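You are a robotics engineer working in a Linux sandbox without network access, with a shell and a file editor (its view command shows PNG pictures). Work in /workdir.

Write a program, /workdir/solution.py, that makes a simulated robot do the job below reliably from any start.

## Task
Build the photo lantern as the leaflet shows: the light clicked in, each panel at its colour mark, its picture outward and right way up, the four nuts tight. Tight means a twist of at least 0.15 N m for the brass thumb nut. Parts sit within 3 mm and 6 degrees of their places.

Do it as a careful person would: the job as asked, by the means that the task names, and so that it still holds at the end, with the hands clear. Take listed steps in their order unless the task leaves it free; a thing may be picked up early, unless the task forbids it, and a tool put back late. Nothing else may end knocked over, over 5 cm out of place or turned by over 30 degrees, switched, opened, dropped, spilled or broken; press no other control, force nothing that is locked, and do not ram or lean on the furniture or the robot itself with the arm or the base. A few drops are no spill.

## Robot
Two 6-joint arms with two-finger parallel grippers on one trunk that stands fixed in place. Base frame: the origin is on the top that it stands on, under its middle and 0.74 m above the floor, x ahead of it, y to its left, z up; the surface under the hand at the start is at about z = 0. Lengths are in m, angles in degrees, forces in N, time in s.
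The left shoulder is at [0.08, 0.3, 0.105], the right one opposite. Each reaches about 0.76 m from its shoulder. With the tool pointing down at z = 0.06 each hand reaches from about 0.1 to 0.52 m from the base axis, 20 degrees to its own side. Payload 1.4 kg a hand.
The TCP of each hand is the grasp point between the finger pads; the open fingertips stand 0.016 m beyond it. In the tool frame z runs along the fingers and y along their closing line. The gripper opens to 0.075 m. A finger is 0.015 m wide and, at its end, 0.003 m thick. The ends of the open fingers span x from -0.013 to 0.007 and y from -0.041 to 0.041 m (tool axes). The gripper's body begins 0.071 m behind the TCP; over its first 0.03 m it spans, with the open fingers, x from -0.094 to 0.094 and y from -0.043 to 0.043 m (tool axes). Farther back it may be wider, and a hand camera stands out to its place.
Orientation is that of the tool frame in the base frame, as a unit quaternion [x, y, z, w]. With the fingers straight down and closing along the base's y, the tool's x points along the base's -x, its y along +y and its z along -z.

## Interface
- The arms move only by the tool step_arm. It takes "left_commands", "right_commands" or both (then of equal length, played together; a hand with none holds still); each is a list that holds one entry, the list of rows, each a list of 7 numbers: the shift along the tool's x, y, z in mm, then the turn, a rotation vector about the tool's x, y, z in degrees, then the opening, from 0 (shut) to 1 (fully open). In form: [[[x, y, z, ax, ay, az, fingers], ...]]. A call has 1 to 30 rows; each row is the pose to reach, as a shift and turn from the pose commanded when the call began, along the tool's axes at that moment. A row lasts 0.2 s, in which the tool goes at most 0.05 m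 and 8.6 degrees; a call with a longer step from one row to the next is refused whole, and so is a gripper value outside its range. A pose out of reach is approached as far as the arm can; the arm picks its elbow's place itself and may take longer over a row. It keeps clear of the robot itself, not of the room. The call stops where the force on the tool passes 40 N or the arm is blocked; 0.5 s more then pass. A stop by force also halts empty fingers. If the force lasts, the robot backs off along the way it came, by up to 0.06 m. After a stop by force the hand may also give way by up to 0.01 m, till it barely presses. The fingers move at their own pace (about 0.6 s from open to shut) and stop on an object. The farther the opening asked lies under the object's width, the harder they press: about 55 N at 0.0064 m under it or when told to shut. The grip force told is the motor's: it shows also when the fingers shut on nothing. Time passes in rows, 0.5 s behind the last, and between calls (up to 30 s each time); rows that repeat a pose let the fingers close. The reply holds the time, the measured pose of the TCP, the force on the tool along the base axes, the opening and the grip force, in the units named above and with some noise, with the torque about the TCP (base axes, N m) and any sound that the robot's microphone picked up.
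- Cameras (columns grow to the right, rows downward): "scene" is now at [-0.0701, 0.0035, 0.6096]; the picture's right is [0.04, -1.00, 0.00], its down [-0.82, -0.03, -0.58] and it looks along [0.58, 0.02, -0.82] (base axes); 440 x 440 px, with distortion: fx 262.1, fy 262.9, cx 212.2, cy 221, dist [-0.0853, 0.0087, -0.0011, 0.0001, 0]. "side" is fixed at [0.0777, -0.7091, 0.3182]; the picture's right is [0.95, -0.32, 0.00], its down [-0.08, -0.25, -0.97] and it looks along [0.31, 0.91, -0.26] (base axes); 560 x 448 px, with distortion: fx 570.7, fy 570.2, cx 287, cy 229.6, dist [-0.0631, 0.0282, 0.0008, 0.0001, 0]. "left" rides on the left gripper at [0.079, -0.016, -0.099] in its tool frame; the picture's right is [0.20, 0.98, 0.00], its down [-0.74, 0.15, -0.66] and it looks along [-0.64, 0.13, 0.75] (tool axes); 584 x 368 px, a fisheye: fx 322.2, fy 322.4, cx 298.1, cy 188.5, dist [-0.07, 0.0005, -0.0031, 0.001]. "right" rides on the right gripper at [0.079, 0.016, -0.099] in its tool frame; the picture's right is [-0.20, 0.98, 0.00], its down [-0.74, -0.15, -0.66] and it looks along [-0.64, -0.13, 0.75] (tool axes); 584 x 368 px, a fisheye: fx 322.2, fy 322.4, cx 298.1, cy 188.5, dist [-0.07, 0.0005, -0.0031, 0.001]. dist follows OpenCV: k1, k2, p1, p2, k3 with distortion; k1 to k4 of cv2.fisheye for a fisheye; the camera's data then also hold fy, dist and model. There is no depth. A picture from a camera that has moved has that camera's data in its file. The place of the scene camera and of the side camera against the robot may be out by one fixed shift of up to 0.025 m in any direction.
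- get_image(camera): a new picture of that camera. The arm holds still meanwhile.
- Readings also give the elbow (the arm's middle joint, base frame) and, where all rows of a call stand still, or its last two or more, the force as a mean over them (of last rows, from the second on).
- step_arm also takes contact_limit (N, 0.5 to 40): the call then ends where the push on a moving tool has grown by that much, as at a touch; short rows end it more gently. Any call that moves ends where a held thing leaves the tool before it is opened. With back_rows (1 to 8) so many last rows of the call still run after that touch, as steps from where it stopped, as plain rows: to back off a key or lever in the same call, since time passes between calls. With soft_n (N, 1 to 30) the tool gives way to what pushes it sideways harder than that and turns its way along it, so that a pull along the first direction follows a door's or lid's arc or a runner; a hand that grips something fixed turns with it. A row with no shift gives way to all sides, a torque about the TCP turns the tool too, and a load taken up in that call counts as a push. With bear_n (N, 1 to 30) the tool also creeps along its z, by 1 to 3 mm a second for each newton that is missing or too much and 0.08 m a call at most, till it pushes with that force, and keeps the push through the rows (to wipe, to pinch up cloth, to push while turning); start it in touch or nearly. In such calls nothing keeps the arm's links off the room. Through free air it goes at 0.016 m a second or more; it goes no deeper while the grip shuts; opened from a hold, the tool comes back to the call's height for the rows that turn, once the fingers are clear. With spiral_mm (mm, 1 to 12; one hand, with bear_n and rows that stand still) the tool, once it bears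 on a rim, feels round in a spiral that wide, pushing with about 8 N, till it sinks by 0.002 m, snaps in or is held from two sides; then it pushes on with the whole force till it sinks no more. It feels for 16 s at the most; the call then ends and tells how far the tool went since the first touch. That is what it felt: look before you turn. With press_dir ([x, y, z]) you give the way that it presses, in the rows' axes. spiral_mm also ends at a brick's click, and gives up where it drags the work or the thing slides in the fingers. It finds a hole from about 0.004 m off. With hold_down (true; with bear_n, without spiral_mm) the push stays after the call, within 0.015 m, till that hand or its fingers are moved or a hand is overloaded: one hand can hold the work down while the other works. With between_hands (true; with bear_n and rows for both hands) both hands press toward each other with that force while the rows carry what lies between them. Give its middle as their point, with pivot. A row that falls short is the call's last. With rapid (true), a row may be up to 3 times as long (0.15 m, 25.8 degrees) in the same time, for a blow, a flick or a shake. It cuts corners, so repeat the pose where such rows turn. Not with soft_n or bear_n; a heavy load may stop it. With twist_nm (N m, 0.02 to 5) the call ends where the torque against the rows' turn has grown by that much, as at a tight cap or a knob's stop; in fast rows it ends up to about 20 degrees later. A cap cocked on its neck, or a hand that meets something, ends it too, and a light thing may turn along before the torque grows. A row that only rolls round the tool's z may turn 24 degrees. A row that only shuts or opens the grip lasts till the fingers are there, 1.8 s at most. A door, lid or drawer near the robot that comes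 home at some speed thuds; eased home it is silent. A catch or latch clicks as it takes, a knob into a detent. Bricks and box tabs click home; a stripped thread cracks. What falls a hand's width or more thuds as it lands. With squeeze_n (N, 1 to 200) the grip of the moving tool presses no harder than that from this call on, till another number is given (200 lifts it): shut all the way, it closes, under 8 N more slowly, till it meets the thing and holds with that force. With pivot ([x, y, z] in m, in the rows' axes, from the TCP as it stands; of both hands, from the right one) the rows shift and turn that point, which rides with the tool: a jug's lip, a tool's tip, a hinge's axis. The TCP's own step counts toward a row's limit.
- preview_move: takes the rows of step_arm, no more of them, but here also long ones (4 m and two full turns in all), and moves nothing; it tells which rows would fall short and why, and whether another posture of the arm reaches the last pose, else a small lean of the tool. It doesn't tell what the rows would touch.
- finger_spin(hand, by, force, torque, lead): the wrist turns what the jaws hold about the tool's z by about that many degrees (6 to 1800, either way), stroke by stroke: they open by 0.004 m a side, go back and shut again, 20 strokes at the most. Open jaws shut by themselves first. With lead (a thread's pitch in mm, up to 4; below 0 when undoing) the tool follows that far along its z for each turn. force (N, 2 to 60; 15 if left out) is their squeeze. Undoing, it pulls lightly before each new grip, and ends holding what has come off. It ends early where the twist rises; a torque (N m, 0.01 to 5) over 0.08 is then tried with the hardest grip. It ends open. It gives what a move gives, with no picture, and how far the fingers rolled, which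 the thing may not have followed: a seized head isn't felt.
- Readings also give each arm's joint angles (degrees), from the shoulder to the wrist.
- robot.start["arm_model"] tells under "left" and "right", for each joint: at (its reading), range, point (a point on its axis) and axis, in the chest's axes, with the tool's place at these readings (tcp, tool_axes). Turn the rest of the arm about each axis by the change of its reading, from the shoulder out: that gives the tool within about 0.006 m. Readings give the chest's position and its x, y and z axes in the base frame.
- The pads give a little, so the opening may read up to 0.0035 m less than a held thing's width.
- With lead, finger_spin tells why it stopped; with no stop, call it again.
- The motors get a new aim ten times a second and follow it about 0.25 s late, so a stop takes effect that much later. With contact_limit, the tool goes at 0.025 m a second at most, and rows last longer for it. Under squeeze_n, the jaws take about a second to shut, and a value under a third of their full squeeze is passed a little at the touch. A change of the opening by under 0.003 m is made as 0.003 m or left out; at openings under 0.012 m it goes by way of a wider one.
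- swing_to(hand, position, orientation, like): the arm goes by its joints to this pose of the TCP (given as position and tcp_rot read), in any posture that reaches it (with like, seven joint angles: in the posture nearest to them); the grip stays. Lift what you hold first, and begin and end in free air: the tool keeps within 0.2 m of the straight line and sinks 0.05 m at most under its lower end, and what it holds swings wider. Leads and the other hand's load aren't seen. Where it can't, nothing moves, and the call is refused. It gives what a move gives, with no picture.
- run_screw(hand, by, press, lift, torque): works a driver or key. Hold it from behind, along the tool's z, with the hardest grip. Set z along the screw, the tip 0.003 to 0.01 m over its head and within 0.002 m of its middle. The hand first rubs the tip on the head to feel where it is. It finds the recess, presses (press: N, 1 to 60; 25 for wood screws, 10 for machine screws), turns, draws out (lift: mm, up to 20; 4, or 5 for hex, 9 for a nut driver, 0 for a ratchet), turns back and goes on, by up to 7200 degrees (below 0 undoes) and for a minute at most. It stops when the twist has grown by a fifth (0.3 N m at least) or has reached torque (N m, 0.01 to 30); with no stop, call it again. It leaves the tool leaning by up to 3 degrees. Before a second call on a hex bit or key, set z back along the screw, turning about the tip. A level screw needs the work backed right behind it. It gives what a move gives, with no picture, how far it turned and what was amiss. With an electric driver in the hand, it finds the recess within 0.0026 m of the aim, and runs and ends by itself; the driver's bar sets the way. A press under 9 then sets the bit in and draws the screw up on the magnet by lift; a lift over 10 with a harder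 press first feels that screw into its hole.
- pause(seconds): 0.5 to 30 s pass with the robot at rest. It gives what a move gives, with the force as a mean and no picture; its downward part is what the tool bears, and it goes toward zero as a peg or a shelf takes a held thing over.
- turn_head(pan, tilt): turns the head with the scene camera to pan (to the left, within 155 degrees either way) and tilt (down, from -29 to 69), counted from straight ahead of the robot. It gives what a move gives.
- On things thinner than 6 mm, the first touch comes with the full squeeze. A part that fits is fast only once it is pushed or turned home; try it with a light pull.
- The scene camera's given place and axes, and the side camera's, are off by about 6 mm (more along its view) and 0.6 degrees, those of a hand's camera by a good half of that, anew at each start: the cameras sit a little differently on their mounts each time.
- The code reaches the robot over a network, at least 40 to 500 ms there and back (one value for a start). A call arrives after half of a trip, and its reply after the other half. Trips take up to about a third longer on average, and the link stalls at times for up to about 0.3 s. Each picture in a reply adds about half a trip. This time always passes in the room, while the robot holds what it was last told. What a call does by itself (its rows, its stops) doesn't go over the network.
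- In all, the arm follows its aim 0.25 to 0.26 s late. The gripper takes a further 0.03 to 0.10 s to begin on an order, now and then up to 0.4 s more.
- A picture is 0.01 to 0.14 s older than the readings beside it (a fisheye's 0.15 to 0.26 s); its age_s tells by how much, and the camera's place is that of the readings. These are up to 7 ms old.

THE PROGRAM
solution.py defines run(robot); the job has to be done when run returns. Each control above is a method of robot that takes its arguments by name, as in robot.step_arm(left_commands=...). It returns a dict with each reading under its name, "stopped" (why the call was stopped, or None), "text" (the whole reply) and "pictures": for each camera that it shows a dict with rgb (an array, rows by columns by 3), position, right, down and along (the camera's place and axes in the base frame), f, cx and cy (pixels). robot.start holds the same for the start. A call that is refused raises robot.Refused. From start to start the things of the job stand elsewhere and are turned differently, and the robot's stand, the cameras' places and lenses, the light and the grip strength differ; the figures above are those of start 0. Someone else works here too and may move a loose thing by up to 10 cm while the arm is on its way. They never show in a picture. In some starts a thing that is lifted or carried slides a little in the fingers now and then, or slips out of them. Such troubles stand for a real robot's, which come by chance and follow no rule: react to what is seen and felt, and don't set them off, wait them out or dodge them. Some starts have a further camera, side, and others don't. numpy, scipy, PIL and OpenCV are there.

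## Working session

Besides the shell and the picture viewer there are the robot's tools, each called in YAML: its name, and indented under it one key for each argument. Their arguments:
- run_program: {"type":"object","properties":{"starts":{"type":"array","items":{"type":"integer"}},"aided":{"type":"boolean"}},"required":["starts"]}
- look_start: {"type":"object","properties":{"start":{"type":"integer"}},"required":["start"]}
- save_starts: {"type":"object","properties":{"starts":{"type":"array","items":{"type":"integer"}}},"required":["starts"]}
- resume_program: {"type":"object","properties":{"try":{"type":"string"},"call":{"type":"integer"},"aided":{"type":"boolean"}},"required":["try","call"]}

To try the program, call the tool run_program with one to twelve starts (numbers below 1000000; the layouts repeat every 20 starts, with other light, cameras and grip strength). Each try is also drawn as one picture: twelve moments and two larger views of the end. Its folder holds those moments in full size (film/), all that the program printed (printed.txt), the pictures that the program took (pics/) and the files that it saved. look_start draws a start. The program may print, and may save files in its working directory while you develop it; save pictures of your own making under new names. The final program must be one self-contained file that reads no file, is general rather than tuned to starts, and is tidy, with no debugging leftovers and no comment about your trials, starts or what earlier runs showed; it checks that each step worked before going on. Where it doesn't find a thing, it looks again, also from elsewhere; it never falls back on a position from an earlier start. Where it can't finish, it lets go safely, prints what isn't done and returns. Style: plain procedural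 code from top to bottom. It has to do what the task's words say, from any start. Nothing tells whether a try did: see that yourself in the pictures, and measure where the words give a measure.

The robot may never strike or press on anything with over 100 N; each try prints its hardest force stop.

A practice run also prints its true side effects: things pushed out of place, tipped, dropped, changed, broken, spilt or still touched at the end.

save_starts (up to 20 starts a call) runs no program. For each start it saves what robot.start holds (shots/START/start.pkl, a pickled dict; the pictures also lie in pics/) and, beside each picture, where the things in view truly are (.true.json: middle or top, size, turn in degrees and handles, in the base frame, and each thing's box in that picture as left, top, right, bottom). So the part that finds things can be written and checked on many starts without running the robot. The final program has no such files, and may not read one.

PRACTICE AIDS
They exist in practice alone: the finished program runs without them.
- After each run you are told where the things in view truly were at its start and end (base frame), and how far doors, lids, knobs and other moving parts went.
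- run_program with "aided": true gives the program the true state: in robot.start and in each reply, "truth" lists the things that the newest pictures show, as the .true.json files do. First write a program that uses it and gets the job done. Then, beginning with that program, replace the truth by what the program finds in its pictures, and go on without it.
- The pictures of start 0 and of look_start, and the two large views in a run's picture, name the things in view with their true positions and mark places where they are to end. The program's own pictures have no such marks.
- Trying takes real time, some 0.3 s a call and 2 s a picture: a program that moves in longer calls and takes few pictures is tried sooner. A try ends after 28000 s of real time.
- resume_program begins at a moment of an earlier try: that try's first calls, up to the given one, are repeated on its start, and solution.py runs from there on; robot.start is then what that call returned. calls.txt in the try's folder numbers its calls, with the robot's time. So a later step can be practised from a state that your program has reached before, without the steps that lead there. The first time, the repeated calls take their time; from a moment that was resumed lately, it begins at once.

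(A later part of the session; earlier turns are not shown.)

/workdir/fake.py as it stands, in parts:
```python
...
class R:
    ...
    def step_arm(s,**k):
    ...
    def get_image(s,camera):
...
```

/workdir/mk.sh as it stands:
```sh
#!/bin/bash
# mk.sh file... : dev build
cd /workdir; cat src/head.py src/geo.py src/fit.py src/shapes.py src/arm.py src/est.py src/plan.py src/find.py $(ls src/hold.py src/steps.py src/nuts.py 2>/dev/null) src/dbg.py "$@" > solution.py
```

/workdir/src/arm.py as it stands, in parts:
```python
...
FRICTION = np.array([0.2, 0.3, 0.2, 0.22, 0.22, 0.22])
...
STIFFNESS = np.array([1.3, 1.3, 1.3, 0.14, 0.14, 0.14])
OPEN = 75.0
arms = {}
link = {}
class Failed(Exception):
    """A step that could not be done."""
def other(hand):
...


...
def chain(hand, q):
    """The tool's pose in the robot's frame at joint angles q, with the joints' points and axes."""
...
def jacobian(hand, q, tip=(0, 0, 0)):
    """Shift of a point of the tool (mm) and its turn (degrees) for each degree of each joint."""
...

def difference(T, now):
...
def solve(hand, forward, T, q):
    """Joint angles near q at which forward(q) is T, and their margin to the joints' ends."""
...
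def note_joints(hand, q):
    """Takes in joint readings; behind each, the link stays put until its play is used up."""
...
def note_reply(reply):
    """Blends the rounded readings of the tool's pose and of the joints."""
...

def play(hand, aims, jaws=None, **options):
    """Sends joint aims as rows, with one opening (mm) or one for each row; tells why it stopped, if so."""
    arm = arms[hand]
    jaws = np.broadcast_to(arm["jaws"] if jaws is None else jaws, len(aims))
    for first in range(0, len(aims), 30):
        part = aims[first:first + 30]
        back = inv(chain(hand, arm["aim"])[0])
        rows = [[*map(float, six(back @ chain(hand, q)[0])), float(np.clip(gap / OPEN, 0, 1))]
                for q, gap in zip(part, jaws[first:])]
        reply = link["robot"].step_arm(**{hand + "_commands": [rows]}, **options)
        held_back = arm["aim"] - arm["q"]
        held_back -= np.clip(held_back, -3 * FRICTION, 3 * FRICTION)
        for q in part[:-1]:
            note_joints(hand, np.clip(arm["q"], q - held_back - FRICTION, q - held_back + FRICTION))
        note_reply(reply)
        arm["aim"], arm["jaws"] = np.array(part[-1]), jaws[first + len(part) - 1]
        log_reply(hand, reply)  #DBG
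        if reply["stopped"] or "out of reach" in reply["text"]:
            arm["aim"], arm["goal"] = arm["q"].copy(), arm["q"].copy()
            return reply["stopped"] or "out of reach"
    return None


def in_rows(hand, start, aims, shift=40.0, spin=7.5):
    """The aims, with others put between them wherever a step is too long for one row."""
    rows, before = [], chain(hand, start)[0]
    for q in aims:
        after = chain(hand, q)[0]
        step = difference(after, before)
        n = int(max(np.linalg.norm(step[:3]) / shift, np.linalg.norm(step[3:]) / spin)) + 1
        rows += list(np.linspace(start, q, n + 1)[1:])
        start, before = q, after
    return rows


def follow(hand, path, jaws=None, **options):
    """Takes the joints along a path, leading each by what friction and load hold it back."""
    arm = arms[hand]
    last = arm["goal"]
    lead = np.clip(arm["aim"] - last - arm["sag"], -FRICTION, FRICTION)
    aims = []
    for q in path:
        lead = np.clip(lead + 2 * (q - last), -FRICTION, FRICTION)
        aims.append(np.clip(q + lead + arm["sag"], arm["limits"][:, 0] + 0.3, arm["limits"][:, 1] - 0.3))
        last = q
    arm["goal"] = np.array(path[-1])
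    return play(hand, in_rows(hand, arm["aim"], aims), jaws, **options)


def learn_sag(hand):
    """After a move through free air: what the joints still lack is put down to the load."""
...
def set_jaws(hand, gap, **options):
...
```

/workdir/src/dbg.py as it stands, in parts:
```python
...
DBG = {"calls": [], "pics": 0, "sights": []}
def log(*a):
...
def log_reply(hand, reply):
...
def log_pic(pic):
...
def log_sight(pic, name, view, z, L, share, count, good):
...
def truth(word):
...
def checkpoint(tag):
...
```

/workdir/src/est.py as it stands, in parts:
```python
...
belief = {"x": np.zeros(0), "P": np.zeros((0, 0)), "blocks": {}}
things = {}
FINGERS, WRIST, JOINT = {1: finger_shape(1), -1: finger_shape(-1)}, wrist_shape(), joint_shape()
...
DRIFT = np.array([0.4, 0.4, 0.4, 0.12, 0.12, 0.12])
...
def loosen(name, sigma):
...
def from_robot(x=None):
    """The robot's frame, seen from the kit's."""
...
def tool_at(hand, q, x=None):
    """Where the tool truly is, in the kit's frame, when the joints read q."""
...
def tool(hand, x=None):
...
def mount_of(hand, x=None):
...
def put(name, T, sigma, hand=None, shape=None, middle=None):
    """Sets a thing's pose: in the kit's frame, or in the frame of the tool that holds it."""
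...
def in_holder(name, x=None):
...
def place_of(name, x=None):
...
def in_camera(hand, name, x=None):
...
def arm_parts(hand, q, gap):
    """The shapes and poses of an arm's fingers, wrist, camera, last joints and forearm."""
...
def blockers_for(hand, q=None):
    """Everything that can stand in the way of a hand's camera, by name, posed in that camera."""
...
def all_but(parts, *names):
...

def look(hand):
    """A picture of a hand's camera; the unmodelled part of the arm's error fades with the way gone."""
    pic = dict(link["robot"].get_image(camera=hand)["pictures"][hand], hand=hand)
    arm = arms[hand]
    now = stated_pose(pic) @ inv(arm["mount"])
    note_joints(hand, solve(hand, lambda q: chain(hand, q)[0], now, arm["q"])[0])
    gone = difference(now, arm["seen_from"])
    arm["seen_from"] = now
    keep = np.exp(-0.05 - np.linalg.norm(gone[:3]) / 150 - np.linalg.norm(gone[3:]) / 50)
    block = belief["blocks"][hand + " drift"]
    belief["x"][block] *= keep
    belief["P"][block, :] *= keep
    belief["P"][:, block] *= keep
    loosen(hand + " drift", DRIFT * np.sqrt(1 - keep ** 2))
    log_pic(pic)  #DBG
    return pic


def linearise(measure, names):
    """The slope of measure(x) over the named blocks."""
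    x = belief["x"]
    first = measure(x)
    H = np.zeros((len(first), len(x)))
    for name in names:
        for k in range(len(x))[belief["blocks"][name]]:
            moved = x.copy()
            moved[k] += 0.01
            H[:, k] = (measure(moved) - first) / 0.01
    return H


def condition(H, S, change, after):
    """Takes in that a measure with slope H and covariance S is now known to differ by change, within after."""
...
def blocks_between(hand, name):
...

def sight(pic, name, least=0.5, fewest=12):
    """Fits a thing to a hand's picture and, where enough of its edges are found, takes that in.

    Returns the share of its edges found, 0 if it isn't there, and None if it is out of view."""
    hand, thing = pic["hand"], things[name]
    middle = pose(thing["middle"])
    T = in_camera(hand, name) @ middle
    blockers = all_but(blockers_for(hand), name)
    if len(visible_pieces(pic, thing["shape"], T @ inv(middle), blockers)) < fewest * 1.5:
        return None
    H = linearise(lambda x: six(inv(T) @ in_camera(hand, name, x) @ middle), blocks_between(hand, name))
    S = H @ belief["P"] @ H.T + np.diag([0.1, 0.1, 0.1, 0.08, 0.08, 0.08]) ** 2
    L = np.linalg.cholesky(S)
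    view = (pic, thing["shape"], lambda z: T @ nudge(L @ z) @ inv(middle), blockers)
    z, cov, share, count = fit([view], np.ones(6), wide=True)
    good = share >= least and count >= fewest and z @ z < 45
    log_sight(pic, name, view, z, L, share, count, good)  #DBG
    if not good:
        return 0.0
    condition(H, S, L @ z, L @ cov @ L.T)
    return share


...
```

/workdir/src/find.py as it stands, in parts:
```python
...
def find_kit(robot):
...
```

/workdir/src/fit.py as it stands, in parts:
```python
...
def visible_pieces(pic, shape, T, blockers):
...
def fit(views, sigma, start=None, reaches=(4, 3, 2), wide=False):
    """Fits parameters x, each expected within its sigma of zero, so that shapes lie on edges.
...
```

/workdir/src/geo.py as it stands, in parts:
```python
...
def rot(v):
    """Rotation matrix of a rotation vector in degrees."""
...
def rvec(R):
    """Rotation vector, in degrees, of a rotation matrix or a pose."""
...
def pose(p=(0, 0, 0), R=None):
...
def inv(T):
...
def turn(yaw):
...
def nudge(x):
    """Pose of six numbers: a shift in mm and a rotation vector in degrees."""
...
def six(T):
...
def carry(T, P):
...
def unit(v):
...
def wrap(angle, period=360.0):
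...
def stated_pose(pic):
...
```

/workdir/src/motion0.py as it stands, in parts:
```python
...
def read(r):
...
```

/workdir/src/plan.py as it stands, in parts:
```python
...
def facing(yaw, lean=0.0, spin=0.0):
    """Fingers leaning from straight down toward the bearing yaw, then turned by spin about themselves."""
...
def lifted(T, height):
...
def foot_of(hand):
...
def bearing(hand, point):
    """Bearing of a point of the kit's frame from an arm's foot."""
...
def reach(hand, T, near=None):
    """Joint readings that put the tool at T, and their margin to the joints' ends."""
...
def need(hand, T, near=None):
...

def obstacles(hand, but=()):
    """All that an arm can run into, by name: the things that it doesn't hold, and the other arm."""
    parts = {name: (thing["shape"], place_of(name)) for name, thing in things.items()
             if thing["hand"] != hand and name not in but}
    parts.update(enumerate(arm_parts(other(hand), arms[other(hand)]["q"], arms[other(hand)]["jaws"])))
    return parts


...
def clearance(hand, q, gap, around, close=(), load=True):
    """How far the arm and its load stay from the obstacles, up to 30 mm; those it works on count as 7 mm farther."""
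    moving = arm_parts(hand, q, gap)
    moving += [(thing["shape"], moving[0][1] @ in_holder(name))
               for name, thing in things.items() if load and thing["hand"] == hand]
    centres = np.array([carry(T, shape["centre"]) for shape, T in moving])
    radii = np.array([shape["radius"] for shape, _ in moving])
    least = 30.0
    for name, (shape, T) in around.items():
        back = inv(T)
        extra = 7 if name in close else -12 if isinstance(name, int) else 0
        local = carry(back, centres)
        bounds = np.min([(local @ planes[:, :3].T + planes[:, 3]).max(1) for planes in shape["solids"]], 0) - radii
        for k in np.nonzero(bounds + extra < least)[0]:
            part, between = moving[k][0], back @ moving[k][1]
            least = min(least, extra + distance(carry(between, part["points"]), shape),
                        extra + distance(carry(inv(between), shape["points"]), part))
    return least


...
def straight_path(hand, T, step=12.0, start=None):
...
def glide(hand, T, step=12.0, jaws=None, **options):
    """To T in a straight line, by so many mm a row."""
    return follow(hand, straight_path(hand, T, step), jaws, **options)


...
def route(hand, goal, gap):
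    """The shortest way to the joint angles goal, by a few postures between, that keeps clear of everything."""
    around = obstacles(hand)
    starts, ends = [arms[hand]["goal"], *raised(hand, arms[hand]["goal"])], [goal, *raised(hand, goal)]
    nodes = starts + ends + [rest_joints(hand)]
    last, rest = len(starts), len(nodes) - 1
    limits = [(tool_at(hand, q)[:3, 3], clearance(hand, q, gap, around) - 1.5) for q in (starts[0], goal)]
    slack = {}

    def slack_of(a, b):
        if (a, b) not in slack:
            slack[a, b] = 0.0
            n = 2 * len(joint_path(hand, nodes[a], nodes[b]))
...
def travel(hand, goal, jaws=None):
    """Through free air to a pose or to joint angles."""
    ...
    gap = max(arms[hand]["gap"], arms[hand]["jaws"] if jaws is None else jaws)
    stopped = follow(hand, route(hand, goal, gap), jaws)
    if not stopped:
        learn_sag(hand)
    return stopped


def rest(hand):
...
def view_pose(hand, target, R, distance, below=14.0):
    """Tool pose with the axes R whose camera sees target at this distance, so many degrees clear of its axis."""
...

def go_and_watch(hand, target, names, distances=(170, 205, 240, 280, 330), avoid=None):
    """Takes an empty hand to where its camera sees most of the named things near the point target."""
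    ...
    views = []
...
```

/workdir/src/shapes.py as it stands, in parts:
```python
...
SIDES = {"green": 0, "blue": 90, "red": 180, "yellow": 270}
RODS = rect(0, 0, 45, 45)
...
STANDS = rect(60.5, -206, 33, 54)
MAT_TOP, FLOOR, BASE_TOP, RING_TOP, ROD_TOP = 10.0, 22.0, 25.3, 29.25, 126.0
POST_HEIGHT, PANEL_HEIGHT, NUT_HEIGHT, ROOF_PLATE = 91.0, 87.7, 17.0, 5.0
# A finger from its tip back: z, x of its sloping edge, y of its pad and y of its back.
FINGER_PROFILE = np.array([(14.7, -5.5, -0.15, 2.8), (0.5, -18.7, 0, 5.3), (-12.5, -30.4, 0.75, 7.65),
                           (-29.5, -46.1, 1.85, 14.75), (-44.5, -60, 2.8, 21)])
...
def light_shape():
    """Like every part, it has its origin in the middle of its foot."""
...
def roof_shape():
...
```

View /workdir/start0/pics/000_scene.png

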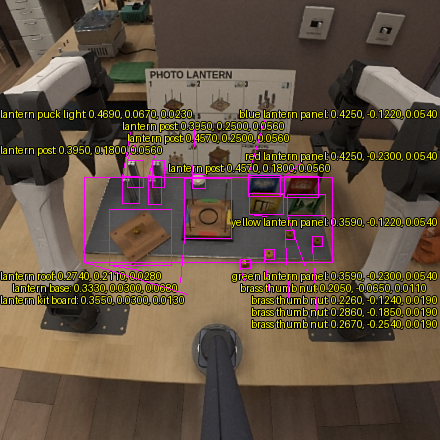

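```bash
cd /workdir; cp -r src src_v1; python3 - <<'E'
import re
def sub(f,a,b,n=1):
    s=open(f).read(); assert a in s,(f,a); open(f,'w').write(s.replace(a,b,n))
# ---- arm
s=open('src/arm.py').read()
i=s.index('def play(');j=s.index('def in_rows(')
s=s[:i]+'''def take_up_aim(hand):
    """After a stop the commanded pose is unknown, so it is set anew to where the arm is."""
    arm = arms[hand]
    arm["aim"], arm["goal"] = arm["q"].copy(), arm["q"].copy()
    T = chain(hand, arm["aim"])[0]
    try:
        note_reply(link["robot"].swing_to(hand=hand, position=(T[:3, 3] / 1000).tolist(),
                                          orientation=Rotation.from_matrix(T[:3, :3]).as_quat().tolist(),
                                          like=np.insert(arm["aim"], 2, 0).tolist()))
    except link["robot"].Refused:
        arm["aim"] = arm["q"] + arm["sag"]
    log("   took up aim", arm["aim"] - arm["q"])  #DBG


def play(hand, aims, jaws=None, **options):
    """Sends joint aims as rows, with one opening (mm) or one for each row."""
    arm = arms[hand]
    jaws = np.broadcast_to(arm["jaws"] if jaws is None else jaws, len(aims))
    for first in range(0, len(aims), 30):
        part = aims[first:first + 30]
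        back = inv(chain(hand, arm["aim"])[0])
        rows = [[*map(float, six(back @ chain(hand, q)[0])), float(np.clip(gap / OPEN, 0, 1))]
                for q, gap in zip(part, jaws[first:])]
        reply = link["robot"].step_arm(**{hand + "_commands": [rows]}, **options)
        held_back = arm["aim"] - arm["q"]
        held_back -= np.clip(held_back, -3 * FRICTION, 3 * FRICTION)
        for q in part[:-1]:
            note_joints(hand, np.clip(arm["q"], q - held_back - FRICTION, q - held_back + FRICTION))
        note_reply(reply)
        arm["aim"], arm["jaws"] = np.array(part[-1]), jaws[first + len(part) - 1]
        log_reply(hand, reply)  #DBG
        if reply["stopped"] or "out of reach" in reply["text"]:
            take_up_aim(hand)
            raise Failed("the %s arm was stopped: %s" % (hand, reply["stopped"] or "out of reach"))


'''+s[j:]
s=s.replace("    return play(hand, in_rows(hand, arm[\"aim\"], aims), jaws, **options)","    play(hand, in_rows(hand, arm[\"aim\"], aims + aims[-1:]), jaws, **options)")
open('src/arm.py','w').write(s)
# ---- est
s=open('src/est.py').read()
i=s.index('def look(');j=s.index('def linearise(')
s=s[:i]+'''def look(hand):
    """A picture of a hand's camera at rest; the unmodelled part of the arm's error fades with the way gone."""
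    arm = arms[hand]
    for _ in range(3):
        before = chain(hand, arm["q"])[0]
        pic = dict(link["robot"].get_image(camera=hand)["pictures"][hand], hand=hand)
        now = stated_pose(pic) @ inv(arm["mount"])
        note_joints(hand, solve(hand, lambda q: chain(hand, q)[0], now, arm["q"])[0])
        if np.linalg.norm((now - before)[:3, 3]) < 0.35:
            break
        log("   retake", np.linalg.norm((now - before)[:3, 3]))  #DBG
    gone = difference(now, arm["seen_from"])
    arm["seen_from"] = now
    keep = np.exp(-0.15 - np.linalg.norm(gone[:3]) / 150 - np.linalg.norm(gone[3:]) / 50)
    block = belief["blocks"][hand + " drift"]
    belief["x"][block] *= keep
    belief["P"][block, :] *= keep
    belief["P"][:, block] *= keep
    loosen(hand + " drift", DRIFT * np.sqrt(1 - keep ** 2))
    log_pic(pic)  #DBG
    return pic


'''+s[j:]
i=s.index('def sight(')
s=s[:i]+'''def match(pic, name, blockers):
    """Fits a thing to a hand's picture: the share of its edges found (0 if too few), and what that would teach."""
    hand, thing = pic["hand"], things[name]
    middle = pose(thing["middle"])
    T = in_camera(hand, name) @ middle
    H = linearise(lambda x: six(inv(T) @ in_camera(hand, name, x) @ middle), blocks_between(hand, name))
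    eye = inv(T)[:3, 3]
    depth = np.r_[eye * (0.25 + np.linalg.norm(eye) / 1000) / (2 * thing["shape"]["radius"]), 0, 0, 0]
    S = H @ belief["P"] @ H.T + np.diag([0.1, 0.1, 0.1, 0.08, 0.08, 0.08]) ** 2 + np.outer(depth, depth)
    L = np.linalg.cholesky(S)
    view = (pic, thing["shape"], lambda z: T @ nudge(L @ z) @ inv(middle), blockers)
    z, cov, share, count = fit([view], np.ones(6), wide=True)
    good = share >= 0.5 and count >= 12 and z @ z < 45
    log_sight(pic, name, view, z, L, share, count, good)  #DBG
    return share * good, (H, S, L @ z, L @ cov @ L.T)


def sight(pic, name, doubt=None):
    """Takes in where a picture shows a thing; it may also have moved by doubt, if that fits clearly better.

    Returns the share of its edges found, 0 if it isn't there, and None if it is out of view."""
    blockers = all_but(blockers_for(pic["hand"]), name)
    if len(visible_pieces(pic, things[name]["shape"], in_camera(pic["hand"], name), blockers)) < 18:
        return None
    share, lesson = match(pic, name, blockers)
    if doubt is not None and share < 0.93:
        before = belief["P"].copy()
        loosen(name, doubt)
        moved, other_lesson = match(pic, name, blockers)
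        if moved > share + 0.07:
            log("   MOVED", name, other_lesson[2])  #DBG
            condition(*other_lesson)
            loosen(name, np.asarray(doubt) * 0.2 ** np.ndim(doubt))
            share, lesson = match(pic, name, blockers)
        else:
            belief["P"] = before
    if share:
        condition(*lesson)
    return share


def observe(hand, *names, doubt=None):
    """Takes a picture, finds the camera's place from the base and the board, and then sights the named things."""
    pic = look(hand)
    for name in ("board", "base"):
        sight(pic, name)
    return [sight(pic, name, doubt if name == names[0] else None) for name in names]


'''
open('src/est.py','w').write(s)
# ---- plan
sub('src/plan.py','''def obstacles(hand, but=()):
    """All that an arm can run into, by name: the things that it doesn't hold, and the other arm."""
    parts = {name: (thing["shape"], place_of(name)) for name, thing in things.items()
             if thing["hand"] != hand and name not in but}
    parts.update(enumerate(arm_parts(other(hand), arms[other(hand)]["q"], arms[other(hand)]["jaws"])))
    return parts
''','''def obstacles(hand, later=()):
    """All that an arm can run into: by name the things that it doesn't hold, by number the other arm's parts.

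    The other arm counts where it is and in its later postures."""
    parts = {name: (thing["shape"], place_of(name)) for name, thing in things.items() if thing["hand"] != hand}
    arm = arms[other(hand)]
    parts.update(enumerate(part for q in (arm["q"], *later) for part in arm_parts(other(hand), q, arm["jaws"])))
    return parts
''')
sub('src/plan.py','''        extra = 7 if name in close else -12 if isinstance(name, int) else 0
''','''        extra = 7 if name in close else 0 if isinstance(name, str) else -30 if shape is JOINT else -12
''')
sub('src/plan.py','''    return follow(hand, straight_path(hand, T, step), jaws, **options)''','''    follow(hand, straight_path(hand, T, step), jaws, **options)''')
sub('src/plan.py','''    slack = {}
''','''    if limits[1][1] < -3:
        raise Failed("the %s arm has no room at its goal" % hand)
    slack = {}
''')
sub('src/plan.py','''    stopped = follow(hand, route(hand, goal, gap), jaws)
    if not stopped:
        learn_sag(hand)
    return stopped
''','''    follow(hand, route(hand, goal, gap), jaws)
    learn_sag(hand)
''')
s=open('src/plan.py').read()
i=s.index('def go_and_watch(')
s=s[:i]+'''def in_view(hand, q, name):
    """The points of a thing's edges, in the kit's frame, that a hand's camera would see from the joint angles q."""
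    parts = blockers_for(hand, q)
    shape, T = parts[name]
    seen = visible_pieces(link["robot"].start["pictures"][hand], shape, T, all_but(parts, name))
    return carry(tool_at(hand, q) @ mount_of(hand) @ T, seen[:, :3])


def go_and_watch(hand, target, names, later=(), distances=(170, 205, 240, 280, 330)):
    """Takes an empty hand to where its camera sees most of the named things near the point target."""
    around = obstacles(hand, later)
    views = []
    for yaw in bearing(hand, target) + np.array([0, 30, -30, 60, -60]):
        for lean in (14, 28, 42, 55, 66):
            for distance in distances:
                q, margin = reach(hand, view_pose(hand, target, facing(yaw, lean), distance, 12))
                if margin < 2 or clearance(hand, q, OPEN, around) < 16:
                    continue
                score = (150 / distance) ** 2
                for name in names:
                    off = np.linalg.norm(in_view(hand, q, name) - target, axis=1)
                    score *= (0.5 + (1 / (1 + (off / 40) ** 2)).sum()) ** (1.5 / len(names))
                views.append((-score, yaw, lean, distance, q))
                break
    for view in sorted(views, key=lambda view: view[0])[:5]:
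        log("   watch", hand, names, np.array(view[:4]))  #DBG
        try:
            travel(hand, view[-1], OPEN)
            return True
        except Failed:
            continue
    return False


'''
open('src/plan.py','w').write(s)
E
cat > src/hold.py <<'E'
# ---------------------------------------------------------------- picking up and fitting in

PAD = np.array([-2.0, 0.0, 7.5])
# Heights over an opening: to carry a part there, and to line it up.
CARRY, HOVER = 22.0, 3.5
# How far a part may have slid in the fingers, along the tool's axes, and the base in its frame.
SLIDE = np.array([7.0, 0.3, 7.0, 0.5, 7.0, 0.5])
BASE_PLAY = np.array([0.5, 0.5, 0.03, 0.03, 0.03, 0.4])


def grip(point, yaw, lean):
    """The tool's pose, in a part's frame, with its pads at point."""
    return pose(point, facing(yaw, lean)) @ pose(-PAD)


def choose_grip(name, options, gap, rise, fall, close, wanted=9.0):
    """The first of the options (hand, grip, goal) with reach, room and a view at both ends, or else the best."""
    start = place_of(name)
    around = {key: part for key, part in obstacles("left").items() if isinstance(key, str)}
    best = (0.25, None)
    for hand, G, goal in options:
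        stops = [start @ G, lifted(start @ G, rise), goal @ G, lifted(goal @ G, fall),
                 lifted(goal @ G, fall / 2), lifted(start @ G, rise / 2)]
        score, joints = 1.0, []
        for T in stops:
            q, margin = reach(hand, T)
            joints.append(q)
            score = min(score, margin / 5)
            if score <= best[0]:
                break
        for q in joints:
            if score > best[0]:
                score = min(score, clearance(hand, q, gap, around, (name, *close)) / wanted)
        if score > best[0]:
            score = min(score, 0.3 + len(in_view(hand, joints[1], name)) / 50)
        if score > best[0]:
            best = (score, (hand, G, goal))
            if score >= 1:
                break
    if best[1] is None:
        raise Failed("no way was found to hold the %s" % name)
    log("grip", name, best[0], best[1][0], "fingers", (start @ best[1][1])[:3, 2], best[1][1][:3, 3])  #DBG
    return best[1]


def in_tool_axes(name, sigma):
    """The covariance of a held thing's pose whose spread is given along the tool's axes."""
    R = np.kron(np.eye(2), things[name]["pose"][:3, :3])
    return R.T @ np.diag(np.square(sigma)) @ R


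def take_hold(hand, name, point, flat):
    """Notes a thing as held at its point: the pads centre it and square it to themselves."""
    X = inv(tool(hand)) @ place_of(name)
    across = X[1, :3]
    if flat:
        k = np.abs(across).argmax()
        squared = np.eye(3)[k] * np.sign(across[k])
    else:
        squared = unit(across * (1, 1, 0))
    R = X[:3, :3] @ rot(np.degrees(np.cross(squared, across)))
    log("   held at", carry(X, point), "gap", arms[hand]["gap"], np.degrees(np.cross(squared, across)))  #DBG
    put(name, pose(carry(X, point) * (1, 0, 1), R) @ pose(-np.array(point)), np.zeros(6), hand, middle=point)
    loosen(name, in_tool_axes(name, (1.5, 0.25, 1.5, 0.4, 1.5, 0.4 if flat else 1.5)))
    things[name]["width"] = arms[hand]["gap"]


def pick(hand, name, G, width, rise, doubt, flat, spare=14.0):
    """Grips a thing, looking at it from above and again between the fingers."""
    rest(other(hand))
    above = need(hand, lifted(place_of(name) @ G, rise), reach(hand, place_of(name) @ G)[0])
    around = obstacles(hand)
    wide = [gap for gap in (OPEN, (OPEN + width + spare) / 2) if clearance(hand, above, gap, around, [name]) > 10]
    travel(hand, above, (wide + [width + spare])[0])
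    loosen(name, doubt)
    if not observe(hand, name, doubt=np.array(doubt) * 3)[0]:
        raise Failed("the %s wasn't where it had been" % name)
    for tolerance in (1.5, 2.2, 3.0):
        glide(hand, lifted(place_of(name) @ G, rise), jaws=width + spare)
        glide(hand, place_of(name) @ G, 7)
        learn_sag(hand)
        loosen(name, np.array(doubt) / 3)
        if sight(look(hand), name, np.array(doubt) * 2) == 0:
            break
        log("   arrived", difference(place_of(name) @ G, tool(hand)))  #DBG
        if np.linalg.norm(difference(place_of(name) @ G, tool(hand))[:3]) < tolerance:
            set_jaws(hand, 0)
            if max(width - 4.5, 0.4) < arms[hand]["gap"] < width + 1.5:
                return take_hold(hand, name, carry(G, PAD), flat)
            log("   bad gap", arms[hand]["gap"])  #DBG
            set_jaws(hand, width + spare)
            break
    glide(hand, lifted(tool_at(hand, arms[hand]["goal"]), rise))
    raise Failed("the %s wasn't gripped" % name)


def holding(name, T):
    """The tool's pose that puts the held thing at T."""
    return T @ inv(in_holder(name))


def check_hold(name):
    gap, width = arms[things[name]["hand"]]["gap"], things[name]["width"]
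    if gap < max(width - 3, width / 2):
        raise Failed("the %s left the fingers" % name)


def measure_held(name, others=()):
    """Looks with both cameras at how the held thing lies in the fingers, and at the things it is to meet."""
    hand = things[name]["hand"]
    check_hold(name)
    loosen(name, in_tool_axes(name, SLIDE / 7))
    shares = [observe(h, name, *others, doubt=in_tool_axes(name, SLIDE))[0] for h in (hand, other(hand))]
    if not any(shares):
        raise Failed("the %s isn't seen in the fingers" % name)


def bring(name, rise, goal, height, others):
    """Lifts what was just gripped, takes it to a height over its goal, and has the other hand watch it there."""
    hand = things[name]["hand"]
    glide(hand, lifted(tool(hand), rise), 8)
    check_hold(name)
    sight(look(hand), name, in_tool_axes(name, SLIDE))
    travel(hand, holding(name, lifted(goal, height + CARRY)))
    later = [need(hand, holding(name, lifted(goal, z))) for z in (height / 2, 0)]
    go_and_watch(other(hand), goal[:3, 3] + (0, 0, height + 10), [name, *others], later)
    measure_held(name, [thing for thing in others if thing != "base"])


def ramp_to(hand, q, gain):
    """Comes down to q the same way each time, so that friction leaves the same lag, and learns that lag."""
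    arm = arms[hand]
    rise = jacobian(hand, q)[2]
    ways = np.where(np.abs(rise) > 0.4, np.sign(rise), 1)
    aim = q + arm["sag"] - ways * FRICTION
    aims = [aim + ways * (0.8, 1, 1, 0.9, 0.9, 0.9) * k for k in (1, 1, 1, 0.75, 0.5, 0.25, 0, 0, 0)]
    arm["goal"] = q
    play(hand, in_rows(hand, arm["aim"], np.clip(aims, arm["limits"][:, 0] + 0.2, arm["limits"][:, 1] - 0.2)))
    arm["sag"] += gain * np.clip(q - arm["q"], -0.8, 0.8)


def off_goal(name, T, point=(0, 0, 0)):
    return carry(place_of(name), point) - carry(T, point)


def sink(name, goal, points, tolerance, depth, others=()):
    """Brings points of the held thing just over their places at goal(), and lowers it by the shoulder alone.

    The other joints stay stuck where they are, so the thing comes down where it was measured.
    Returns how far it went in."""
    hand = things[name]["hand"]
    arm = arms[hand]
    points = np.array(points, float)
    shoulder = np.eye(6)[1]
    for n in range(18):
        q = need(hand, holding(name, goal()))
        shoulder_up = shoulder / jacobian(hand, q, carry(in_holder(name), points[0]))[2, 1]
        ramp_to(hand, q + shoulder_up * (HOVER + 2 * (n < 2)), max(0.8 / (1 + 0.4 * n), 0.25))
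        if n == 1:
            measure_held(name, others)
        down = tool_at(hand, arm["q"] + shoulder * (q - arm["q"])) @ in_holder(name)
        miss = (carry(down, points) - carry(goal(), points)) @ goal()[:3, :2]
        log("   home", n, miss.ravel(), "z", off_goal(name, goal(), points[0])[2].round(1))  #DBG
        if n > 1 and (np.abs(miss) < np.array(tolerance) * (1 + n / 16)).all():
            break
    way = shoulder_up * (off_goal(name, goal(), points[0])[2] + depth)
    arm["goal"] = arm["q"] - way
    play(hand, [arm["aim"] - way * k for k in (0.2, 0.4, 0.6, 0.8, 1, 1)])
    off = off_goal(name, goal(), points[0])
    log("   sank", off, arm["force"])  #DBG
    return -off[2] if np.hypot(off[0], off[1]) < 3 else 0.0


def wiggle(name, T, size, spin, pivot=(0, 0, 0)):
    """Circles the held thing's aim round T, so that it can fall into a hole that it stands on."""
    hand = things[name]["hand"]
    path = [arms[hand]["goal"]]
    for k in range(25):
        r, a = min(1, (k + 1) / 8, (24 - k) / 5), k * np.pi / 4
        shake = pose(r * np.array(size) * (np.cos(a), np.sin(a), 0), turn(r * spin * np.sin(0.7 * a)))
        path.append(need(hand, holding(name, T @ pose(pivot) @ shake @ pose(-np.array(pivot))), path[-1]))
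    follow(hand, path[1:])
    loosen("base", BASE_PLAY)


def lower(name, T, slack=1.2, step=7.0):
    """Lowers a held thing, which is guided, to T; wiggles it where it hangs. True if it gets there."""
    hand = things[name]["hand"]
    stuck = 0
    while stuck < 4:
        level = max(off_goal(name, T)[2] - (14 if stuck else 32), 0)
        glide(hand, holding(name, lifted(T, level - 2.5)), step)
        if off_goal(name, T)[2] - level > slack:
            stuck += 1
            wiggle(name, lifted(T, max(off_goal(name, T)[2] - 5, -3)), 1.5 + stuck, 1.0 + stuck)
        log("   lower", level, difference(place_of(name), T), arms[hand]["force"], stuck)  #DBG
        if off_goal(name, T)[2] < slack:
            return True
    return False


def press(hand, tip, force, rows=6):
    """Leans the joints' aims off their places so that a point of the tool pushes straight down with force."""
    arm = arms[hand]
    torques = np.degrees(jacobian(hand, arm["q"], tip)[2]) * -force / 1000
    aim = np.clip(arm["q"] + arm["sag"] + torques / STIFFNESS, arm["limits"][:, 0] + 0.2, arm["limits"][:, 1] - 0.2)
    arm["goal"] = arm["q"].copy()
    play(hand, in_rows(hand, arm["aim"], np.linspace(arm["aim"], aim, rows + 1)[1:]))


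def ease(hand):
    """Takes the aims back to where the joints are, so that the hand pushes on nothing."""
    arm = arms[hand]
    arm["goal"] = arm["q"].copy()
    play(hand, in_rows(hand, arm["aim"], np.linspace(arm["aim"], arm["q"] + arm["sag"], 4)[1:]))


def let_go(name, sigma, rise, spare=10.0):
    """Opens the fingers a little and draws them off upward."""
    hand = things[name]["hand"]
    ease(hand)
    put(name, place_of(name), sigma)
    loosen("base", BASE_PLAY)
    set_jaws(hand, things[name]["width"] + spare)
    glide(hand, lifted(tool(hand), rise), 9)


E
cat > src/steps.py <<'E'
# ---------------------------------------------------------------- the steps of the leaflet

POST_TOP = FLOOR + POST_HEIGHT


def on_base(T, height=0.0):
    return place_of("base") @ lifted(T, height)


def back_off(name, T):
    """Lifts the held thing clear after a miss, which may have shifted the base."""
    glide(things[name]["hand"], holding(name, lifted(T, 9)))
    loosen("base", BASE_PLAY)


def check_place(name, goal, sigma, tolerance=2.0):
    """Looks at a part with both cameras; it must be at its goal."""
    put(name, on_base(goal), sigma, middle=things[name]["shape"]["centre"])
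    shares = [observe(hand, name, doubt=(3, 3, 8, 3, 3, 3))[0] for hand in HANDS]
    off = difference(place_of(name), on_base(goal))
    log("PLACED", name, shares, off)  #DBG
    if not any(shares) or np.abs(off[:3]).max() > tolerance or np.abs(off[3:5]).max() > 4:
        raise Failed("the %s doesn't sit in its place" % name)


def set_light():
    start = place_of("light")
    options = []
    for lean in (15, 22, 30, 38):
        for hand in sorted(HANDS, key=lambda h: np.linalg.norm(foot_of(h) - start[:3, 3])):
            for end in range(-180, 180, 15):
                for yaw in bearing(hand, start[:3, 3]) + np.array([0, -40, 40]):
                    if abs(wrap(end - bearing(hand, (0, 0)))) < 80:
                        G = inv(pose(R=start)) @ grip((0, 0, 15.5), yaw, lean)
                        options.append((hand, G, pose((0, 0, BASE_TOP), turn(end - yaw) @ start[:3, :3])))
    hand, G, goal = choose_grip("light", options, 52, 35, 115, ("board", "base"))
    pick(hand, "light", G, 44, 35, (3, 3, 0.2, 0.2, 0.2, 0.1), False)
    glide(hand, lifted(tool(hand), 35), 8)
    travel(hand, holding("light", on_base(goal, 115)))
    sight(look(hand), "light", in_tool_axes("light", SLIDE))
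    glide(hand, holding("light", on_base(goal, CARRY)))
    go_and_watch(other(hand), (0, 0, 45), ["light", "base"])
    measure_held("light")
    for _ in range(5):
        if sink("light", lambda: on_base(goal, RING_TOP - BASE_TOP), [(0, 0, 0)], (0.5, 0.5), 5) > 0.9:
            break
        back_off("light", on_base(goal, RING_TOP - BASE_TOP))
    let_go("light", (1, 1, 1, 1, 1, 0.1), 22, 7)
    log("light", difference(place_of("light"), on_base(goal)))  #DBG
    return hand, goal


def click_light(hand, goal):
    """Presses the middle of the light with the shut fingers until it clicks."""
    tip = np.array([0, 0, FINGER_PROFILE[0, 0]])
    top = pose(on_base(goal, 25.5)[:3, 3], tool(hand)) @ pose(-tip)
    glide(hand, lifted(top, 14), jaws=6)
    learn_sag(hand)
    link["heard"] = ""
    glide(hand, lifted(top, -3), 4)
    log("   on light", difference(tool(hand), top))  #DBG
    for force in (12, 19, 25, 30, 34):
        press(hand, tip, force, 3)
        log("   press", force, difference(tool(hand), top), arms[hand]["force"])  #DBG
        if "heard" in link["heard"]:
            break
    ease(hand)
    glide(hand, lifted(top, 30), 8)
    glide(hand, lifted(top, 100), jaws=40)
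    put("light", on_base(goal), (0.5, 0.5, 2, 2, 2, 0.1))
    loosen("base", BASE_PLAY)
    check_place("light", goal, (0.5, 0.5, 2, 2, 2, 0.1))


def fit_post(name, rod):
    options = [(hand, grip((0, 0, height), yaw, lean), pose((*rod, FLOOR), turn(end - yaw)))
               for lean in (22, 28, 34, 40, 46) for height in (64, 54) for hand in HANDS
               for yaw in (0, -90, 90) for end in (0, -90, 90)]
    entry = ROD_TOP - FLOOR
    hand, G, goal = choose_grip(name, options, 32, 40, entry + CARRY, ("base",))
    pick(hand, name, G, 20, 45, (1, 1, 0.2, 0.3, 0.3, 2), True)
    bring(name, 28, on_base(goal), entry, ["base"])
    for _ in range(5):
        if sink(name, lambda: on_base(goal, entry), [(0, 0, 0)], (0.7, 0.7), 8) > 4:
            break
        back_off(name, on_base(goal, entry))
    else:
        raise Failed("the %s didn't go onto its rod" % name)
    if not lower(name, on_base(goal)):
        raise Failed("the %s stuck on its rod" % name)
    let_go(name, (0.6, 0.6, 2, 0.3, 0.3, 1.5), 75)
    check_place(name, goal, (0.6, 0.6, 0.5, 0.4, 0.4, 2))


def slots_for(goal):
    """The two posts at a panel's goal, and the panel's pose with its foot level in the mouths of their slots."""
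    posts, mouths = [], []
    for y in (-45, 45):
        rod = carry(on_base(goal), (0, y, 0))
        posts.append(min(POSTS, key=lambda post: np.linalg.norm(place_of(post)[:3, 3] - rod)))
        T = place_of(posts[-1])
        inward = np.round(T[:3, :3].T @ on_base(goal)[:3, 1] * -np.sign(y))
        mouths.append(carry(T, inward * 8 + (0, 0, POST_HEIGHT)))
    along = mouths[1] - mouths[0]
    return posts, pose((mouths[0] + mouths[1]) / 2, turn(np.degrees(np.arctan2(-along[0], along[1]))))


def fit_panel(name, colour):
    """One corner goes into its slot first, well short of the slot's back; pushed there, it lets the other in."""
    goal = pose(R=turn(SIDES[colour])) @ pose((45, 0, BASE_TOP))
    options = [(hand, grip((0, 0, PANEL_HEIGHT - depth), yaw, lean), goal)
               for lean in (24, 30, 36, 42, 48) for depth in (16, 26) for hand in HANDS[::-1] for yaw in (90, -90)]
    entry = POST_TOP - BASE_TOP
    posts = slots_for(goal)[0]
    hand, G, _ = choose_grip(name, options, 16, 30, entry + CARRY, ("base", *posts))
    pick(hand, name, G, 3, 32, (1, 1.5, 0.2, 0.2, 1.5, 1), True)
    bring(name, 26, on_base(goal), entry, posts)
    near = -np.sign(G[1, 2])
    corner = np.array([0, near * 38.4, 0])

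    def tilted(inward, height, tilt):
        return slots_for(goal)[1] @ pose(corner + (0, -near * inward, height), rot((-near * tilt, 0, 0))) @ pose(-corner)

    for attempt in range(5):
        depth = sink(name, lambda: tilted(1.3, 0, 4.5), [corner, -corner], [(0.3, 0.9), (0.6, 9)], 4.5, posts)
        if depth < 2.5 and attempt:
            wiggle(name, tilted(1.3, -4.5, 4.5), (2.5, 0.5, 0), 0)
            depth = -off_goal(name, tilted(1.3, 0, 4.5), corner)[2]
        if depth > 2.5:
            glide(hand, holding(name, tilted(-1.5, -5, 4.5)), 1)
            log("   pushed", difference(place_of(name), tilted(0, -5, 4.5)), arms[hand]["force"])  #DBG
            follow(hand, [need(hand, holding(name, tilted(-1.5, -5 - k * 0.5, 4.5 - k * 0.5))) for k in range(1, 10)])
            for spin in (0, 2, 3.5):
                if spin:
                    wiggle(name, tilted(-1.5, -7, 0), (0.5, 1, 0), spin, corner)
                depth = -off_goal(name, tilted(0, 0, 0), -corner)[2]
                log("   second", spin, depth, difference(place_of(name), tilted(0, 0, 0)), arms[hand]["force"])  #DBG
                if depth > 5:
                    break
            if depth > 5:
                break
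        back_off(name, tilted(1.3, 0, 4.5))
        for post in posts:
            loosen(post, (0.5, 0.5, 0, 0.3, 0.3, 1.5))
    else:
        raise Failed("the %s panel didn't go into its slots" % colour)
    measure_held(name, posts)
    if not lower(name, on_base(goal)):
        raise Failed("the %s panel stuck in its slots" % colour)
    let_go(name, (0.6, 0.6, 2, 0.3, 0.3, 1.5), 50)
    for post in posts:
        loosen(post, (0.5, 0.5, 0, 0.3, 0.3, 1.5))
    check_place(name, goal, (0.7, 0.7, 1.5, 0.4, 0.5, 0.7))


def fit_roof():
    start = place_of("roof")
    options = [(hand, grip((0, 0, 29), yaw, lean), pose((0, 0, POST_TOP), turn(end)))
               for lean in (18, 26, 34) for hand in HANDS for off in (0, 20, -20, 40, -40, 60, -60)
               for yaw in [bearing(hand, start[:3, 3]) + off - rvec(start)[2]]
               for end in (0, 90, 180, 270) if abs(wrap(end + yaw - bearing(hand, (0, 0)))) < 50]
    entry = ROD_TOP - POST_TOP
    hand, G, goal = choose_grip("roof", options, 32, 35, entry + CARRY, ("base",))
    pick(hand, "roof", G, 20, 35, (2, 2, 1, 1, 1, 2), False)
    bring("roof", 30, on_base(goal), entry, ["base"])
    holes = np.c_[RODS, np.zeros(4)]
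    for _ in range(5):
        if sink("roof", lambda: on_base(goal, entry), holes, (0.9, 0.9), 9) > 5:
            break
        back_off("roof", on_base(goal, entry))
    else:
        raise Failed("the roof didn't go onto the rods")
    if not lower("roof", on_base(goal)):
        raise Failed("the roof stuck on the rods")
    let_go("roof", (0.6, 0.6, 2, 0.3, 0.3, 1.5), 35)
    check_place("roof", goal, (0.8, 0.8, 1, 0.5, 0.5, 0.8))


E
sed -i 's/^POST_HEIGHT, PANEL_HEIGHT/POSTS, PANELS = ["post %d" % k for k in range(4)], ["panel %d" % k for k in range(4)]\n&/' src/shapes.py
cat > src/exp8.py <<'E'
def rough(word):
    return [carry(from_robot(), np.array(o['centre'])*1000) for o in truth(word)]
def aid():
    c=rough('puck')[0]
    put('light',pose((c[0],c[1],10)),(3,3,.3,.3,.3,.1),shape=light_shape(),middle=(0,0,10))
    o=truth('roof')[0];c=rough('roof')[0]
    put('roof',pose((c[0],c[1],10),turn(o['yaw'])),(3,3,1,1,1,3),shape=roof_shape(),middle=(0,0,10))
def panel_of(colour):
    return PANELS[np.linalg.norm(STANDS-dict(blue=(92,-152),red=(92,-260),yellow=(26,-152),green=(26,-260))[colour],axis=1).argmin()]
def main(robot):
    find_kit(robot);aid();checkpoint('kit')
    click_light(*set_light());checkpoint('light')
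    for k,rod in zip((1,2,0,3),RODS[[3,0,2,1]]):
        fit_post('post %d'%k,rod);checkpoint('post%d'%k)
    for c in ('blue','green','yellow','red'):
        fit_panel(panel_of(c),c);checkpoint(c)
    fit_roof();checkpoint('roof')
E
./mk.sh src/exp8.py; export OMP_NUM_THREADS=1; for s in 4 0; do (time python3 fake.py $s 3500 | cut -c1-170) 2>&1 | grep -v '^$\|user\|sys'; done
```

```text
time 460 calls 316
[22] CHECKPOINT kit
[22] grip light 0.9596268835626268 left fingers [ 0.04 -0.5  -0.87] [-0.48  5.46 21.  ]
[32]    watch right ['light', 'base'] [-134.59   15.73   55.    240.  ]
[44] light [-0.65  0.7  -0.93  0.52  0.47 -0.  ]
[46]    on light [-0.31 -0.26 -2.83 -0.01 -0.01 -0.  ]
[47]    press 12 [-33.08  38.24 -45.5   10.45   8.81   0.16] [0 0 0]
[48]    press 19 [-62.59  75.28 -86.14  20.15  16.24   0.35] [0 0 0]
[49]    press 25 [ -73.25   91.19 -126.88   24.14   18.58    0.18] [0 0 0]
[50]    press 30 [ -74.3    94.73 -172.53   24.23   17.96   -0.12] [0 0 0]
[51]    press 34 [ -78.3   100.31 -219.53   23.75   17.19   -0.45] [0 0 0]
[57] PLACED light [1.0, 1.0] [0. 0. 0. 0. 0. 0.]
[57] CHECKPOINT light
[57] grip post 1 1.0 left fingers [ 0.56  0.   -0.83] [-5.85  0.   59.1 ]
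[67]    watch right ['post 1', 'base'] [-53.58  66.46  55.   240.  ]
[84] PLACED post 1 [1.0, 1.0] [0. 0. 0. 0. 0. 0.]
[84] CHECKPOINT post1
[84] grip post 2 1.0 left fingers [ 0.47  0.   -0.88] [-5.29  0.   69.68]
[94]    watch right ['post 2', 'base'] [-30.93  45.62  66.   330.  ]
[111] PLACED post 2 [1.0, 1.0] [0. 0. 0. 0. 0. 0.]
[111] CHECKPOINT post2
[111] grip post 0 1.0 left fingers [ 0.47  0.   -0.88] [-5.29  0.   69.68]
[121]    watch right ['post 0', 'base'] [-54.47  75.87  66.   240.  ]
[138] PLACED post 0 [1.0, 1.0] [0. 0. 0. 0. 0. 0.]
[138] CHECKPOINT post0
[138] grip post 3 1.0 left fingers [ 0.37  0.   -0.93] [-4.66  0.   70.2 ]
[148]    watch right ['post 3', 'base'] [-40.61  84.95  66.   240.  ]
[165] PLACED post 3 [1.0, 1.0] [0. 0. 0. 0. 0. 0.]
[165] CHECKPOINT post3
[165] grip panel 0 1.0 right fingers [ 0.    0.5  -0.87] [-0.    5.48 67.2 ]
[176]    watch left ['panel 0', 'post 2', 'post 3'] [-30.84 -75.22  55.   330.  ]
[186]    pushed [-0.58 -0.84 -0.31  0.02  0.11 -0.16] [0 0 0]
[187]    second 0 9.289899462060092 [-2.81  1.15 -9.3   0.05 -0.01  0.2 ] [0 0 0]
[197] PLACED panel 0 [1.0, 1.0] [0. 0. 0. 0. 0. 0.]
[197] CHECKPOINT blue
[197] grip panel 2 1.0 right fingers [-0.   -0.5  -0.87] [-0.   -5.48 67.2 ]
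[208]    watch left ['panel 2', 'post 1', 'post 2'] [ -51.62 -105.19   55.    240.  ]
[218]    pushed [ 0.3  -1.88 -0.3  -0.11 -0.04 -0.04] [0 0 0]
[219]    second 0 9.300295084799004 [ 1.17 -2.79 -9.31  0.01 -0.04 -0.21] [0 0 0]
[229] PLACED panel 2 [1.0, 1.0] [0. 0. 0. 0. 0. 0.]
[229] CHECKPOINT green
[229] grip panel 1 1.0 left fingers [-0.   -0.59 -0.81] [-0.   -6.03 66.59]
[239]    watch right ['panel 1', 'post 0', 'post 1'] [-30.09  70.72  55.   330.  ]
[249]    pushed [-0.7   0.68 -0.16 -0.04  0.1   0.13] [0 0 0]
[250]    second 0 9.493899572641624 [-2.73 -0.94 -9.49 -0.01  0.   -0.17] [0 0 0]
[260] PLACED panel 1 [1.0, 1.0] [0. 0. 0. 0. 0. 0.]
[260] CHECKPOINT yellow
[260] grip panel 3 1.0 right fingers [ 0.    0.41 -0.91] [-0.    4.88 77.74]
[270]    watch left ['panel 3', 'post 3', 'post 0'] [-50.16 -54.54  55.   240.  ]
[280]    pushed [ 0.4  -1.84 -0.25 -0.1  -0.06 -0.04] [0 0 0]
[281]    second 0 9.288925944441118 [ 1.16 -2.39 -9.3   0.02 -0.04 -0.19] [0 0 0]
[291] PLACED panel 3 [1.0, 1.0] [0. 0. 0. 0. 0. 0.]
[291] CHECKPOINT red
[291] grip roof 1.0 left fingers [ 0.25 -0.18 -0.95] [-2.2  -3.6  35.51]
[301]    watch right ['roof', 'base'] [-12.27  45.73  42.   330.  ]
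[316] PLACED roof [1.0, 1.0] [0. 0. 0. 0. 0. 0.]
[316] CHECKPOINT roof
real	0m29.815s
time 455 calls 315
[22] CHECKPOINT kit
[22] grip light 1.0 left fingers [ 0.37  0.07 -0.93] [-4.59 -0.84 21.7 ]
[32]    watch right ['light', 'base'] [-127.99   50.39   55.    240.  ]
[44] light [-0.74  0.7  -0.93  0.53  0.56 -0.  ]
[46]    on light [-0.27 -0.15 -3.    0.01  0.02 -0.  ]
[47]    press 12 [-25.48  24.98 -34.85   7.11   7.07   0.07] [0 0 0]
[48]    press 19 [-47.24  48.24 -71.58  13.7   13.08   0.13] [0 0 0]
[49]    press 25 [ -55.05   58.32 -113.13   16.56   15.19   -0.19] [0 0 0]
[50]    press 30 [ -55.59   60.54 -160.58   16.63   14.72   -0.7 ] [0 0 0]
[51]    press 34 [ -59.5    65.   -209.93   16.17   14.04   -1.29] [0 0 0]
[57] PLACED light [1.0, 1.0] [0. 0. 0. 0. 0. 0.]
[57] CHECKPOINT light
[57] grip post 1 1.0 left fingers [ 0.56  0.   -0.83] [-5.85  0.   69.1 ]
[67]    watch right ['post 1', 'base'] [-45.19  71.86  66.   280.  ]
[84] PLACED post 1 [1.0, 1.0] [0. 0. 0. 0. 0. 0.]
[84] CHECKPOINT post1
[84] grip post 2 1.0 left fingers [ 0.37  0.   -0.93] [-4.66  0.   60.2 ]
[94]    watch right ['post 2', 'base'] [-40.59  79.69  66.   240.  ]
[111] PLACED post 2 [1.0, 1.0] [0. 0. 0. 0. 0. 0.]
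[111] CHECKPOINT post2
[111] grip post 0 1.0 left fingers [ 0.37  0.   -0.93] [-4.66  0.   60.2 ]
[121]    watch right ['post 0', 'base'] [-53.16  81.33  66.   240.  ]
[138] PLACED post 0 [1.0, 1.0] [0. 0. 0. 0. 0. 0.]
[138] CHECKPOINT post0
[138] grip post 3 1.0 left fingers [ 0.37  0.   -0.93] [-4.66  0.   70.2 ]
[148]    watch right ['post 3', 'base'] [-39.07  58.69  66.   280.  ]
[165] PLACED post 3 [1.0, 1.0] [0. 0. 0. 0. 0. 0.]
[165] CHECKPOINT post3
[165] grip panel 0 0.4259331062568369 right fingers [ 0.    0.59 -0.81] [-0.    6.03 66.59]
[175]    watch left ['panel 0', 'post 2', 'post 3'] [-32.8  -69.51  66.   280.  ]
[185]    pushed [-0.32 -1.02 -0.18  0.01  0.11 -0.17] [0 0 0]
[186]    second 0 9.484776401797006 [-3.09  1.26 -9.49  0.03 -0.01  0.21] [0 0 0]
[196] PLACED panel 0 [1.0, 1.0] [0. 0. 0. 0. 0. 0.]
[196] CHECKPOINT blue
[196] grip panel 2 0.5926584307576548 right fingers [-0.   -0.5  -0.87] [-0.   -5.48 67.2 ]
[207]    watch left ['panel 2', 'post 1', 'post 2'] [-54.66 -10.34  55.   240.  ]
[217]    pushed [ 0.27 -1.89 -0.22 -0.1  -0.05 -0.05] [0 0 0]
[218]    second 0 9.448105247467453 [ 1.42 -2.79 -9.46  0.01 -0.03 -0.2 ] [0 0 0]
[228] PLACED panel 2 [1.0, 1.0] [0. 0. 0. 0. 0. 0.]
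[228] CHECKPOINT green
[228] grip panel 1 1.0 left fingers [-0.   -0.5  -0.87] [-0.   -5.48 77.2 ]
[238]    watch right ['panel 1', 'post 0', 'post 1'] [-30.41  76.22  66.   280.  ]
[248]    pushed [-0.56  0.88 -0.13 -0.05  0.1   0.19] [0 0 0]
[249]    second 0 9.489514702396065 [-2.86 -1.19 -9.49 -0.01  0.   -0.23] [0 0 0]
[259] PLACED panel 1 [1.0, 1.0] [0. 0. 0. 0. 0. 0.]
[259] CHECKPOINT yellow
[259] grip panel 3 1.0 right fingers [ 0.    0.41 -0.91] [-0.    4.88 77.74]
[269]    watch left ['panel 3', 'post 3', 'post 0'] [-53.74 -49.83  55.   240.  ]
[279]    pushed [ 0.31 -1.83 -0.12 -0.08 -0.06 -0.04] [0 0 0]
[280]    second 0 9.493300033848001 [ 1.43 -2.41 -9.5   0.01 -0.02 -0.21] [0 0 0]
[290] PLACED panel 3 [1.0, 1.0] [0. 0. 0. 0. 0. 0.]
[290] CHECKPOINT red
[290] grip roof 1.0 left fingers [ 0.29 -0.12 -0.95] [-3.87 -1.68 35.51]
[300]    watch right ['roof', 'base'] [-11.38  80.39  55.   280.  ]
[315] PLACED roof [1.0, 1.0] [0. 0. 0. 0. 0. 0.]
[315] CHECKPOINT roof
real	0m25.400s
```

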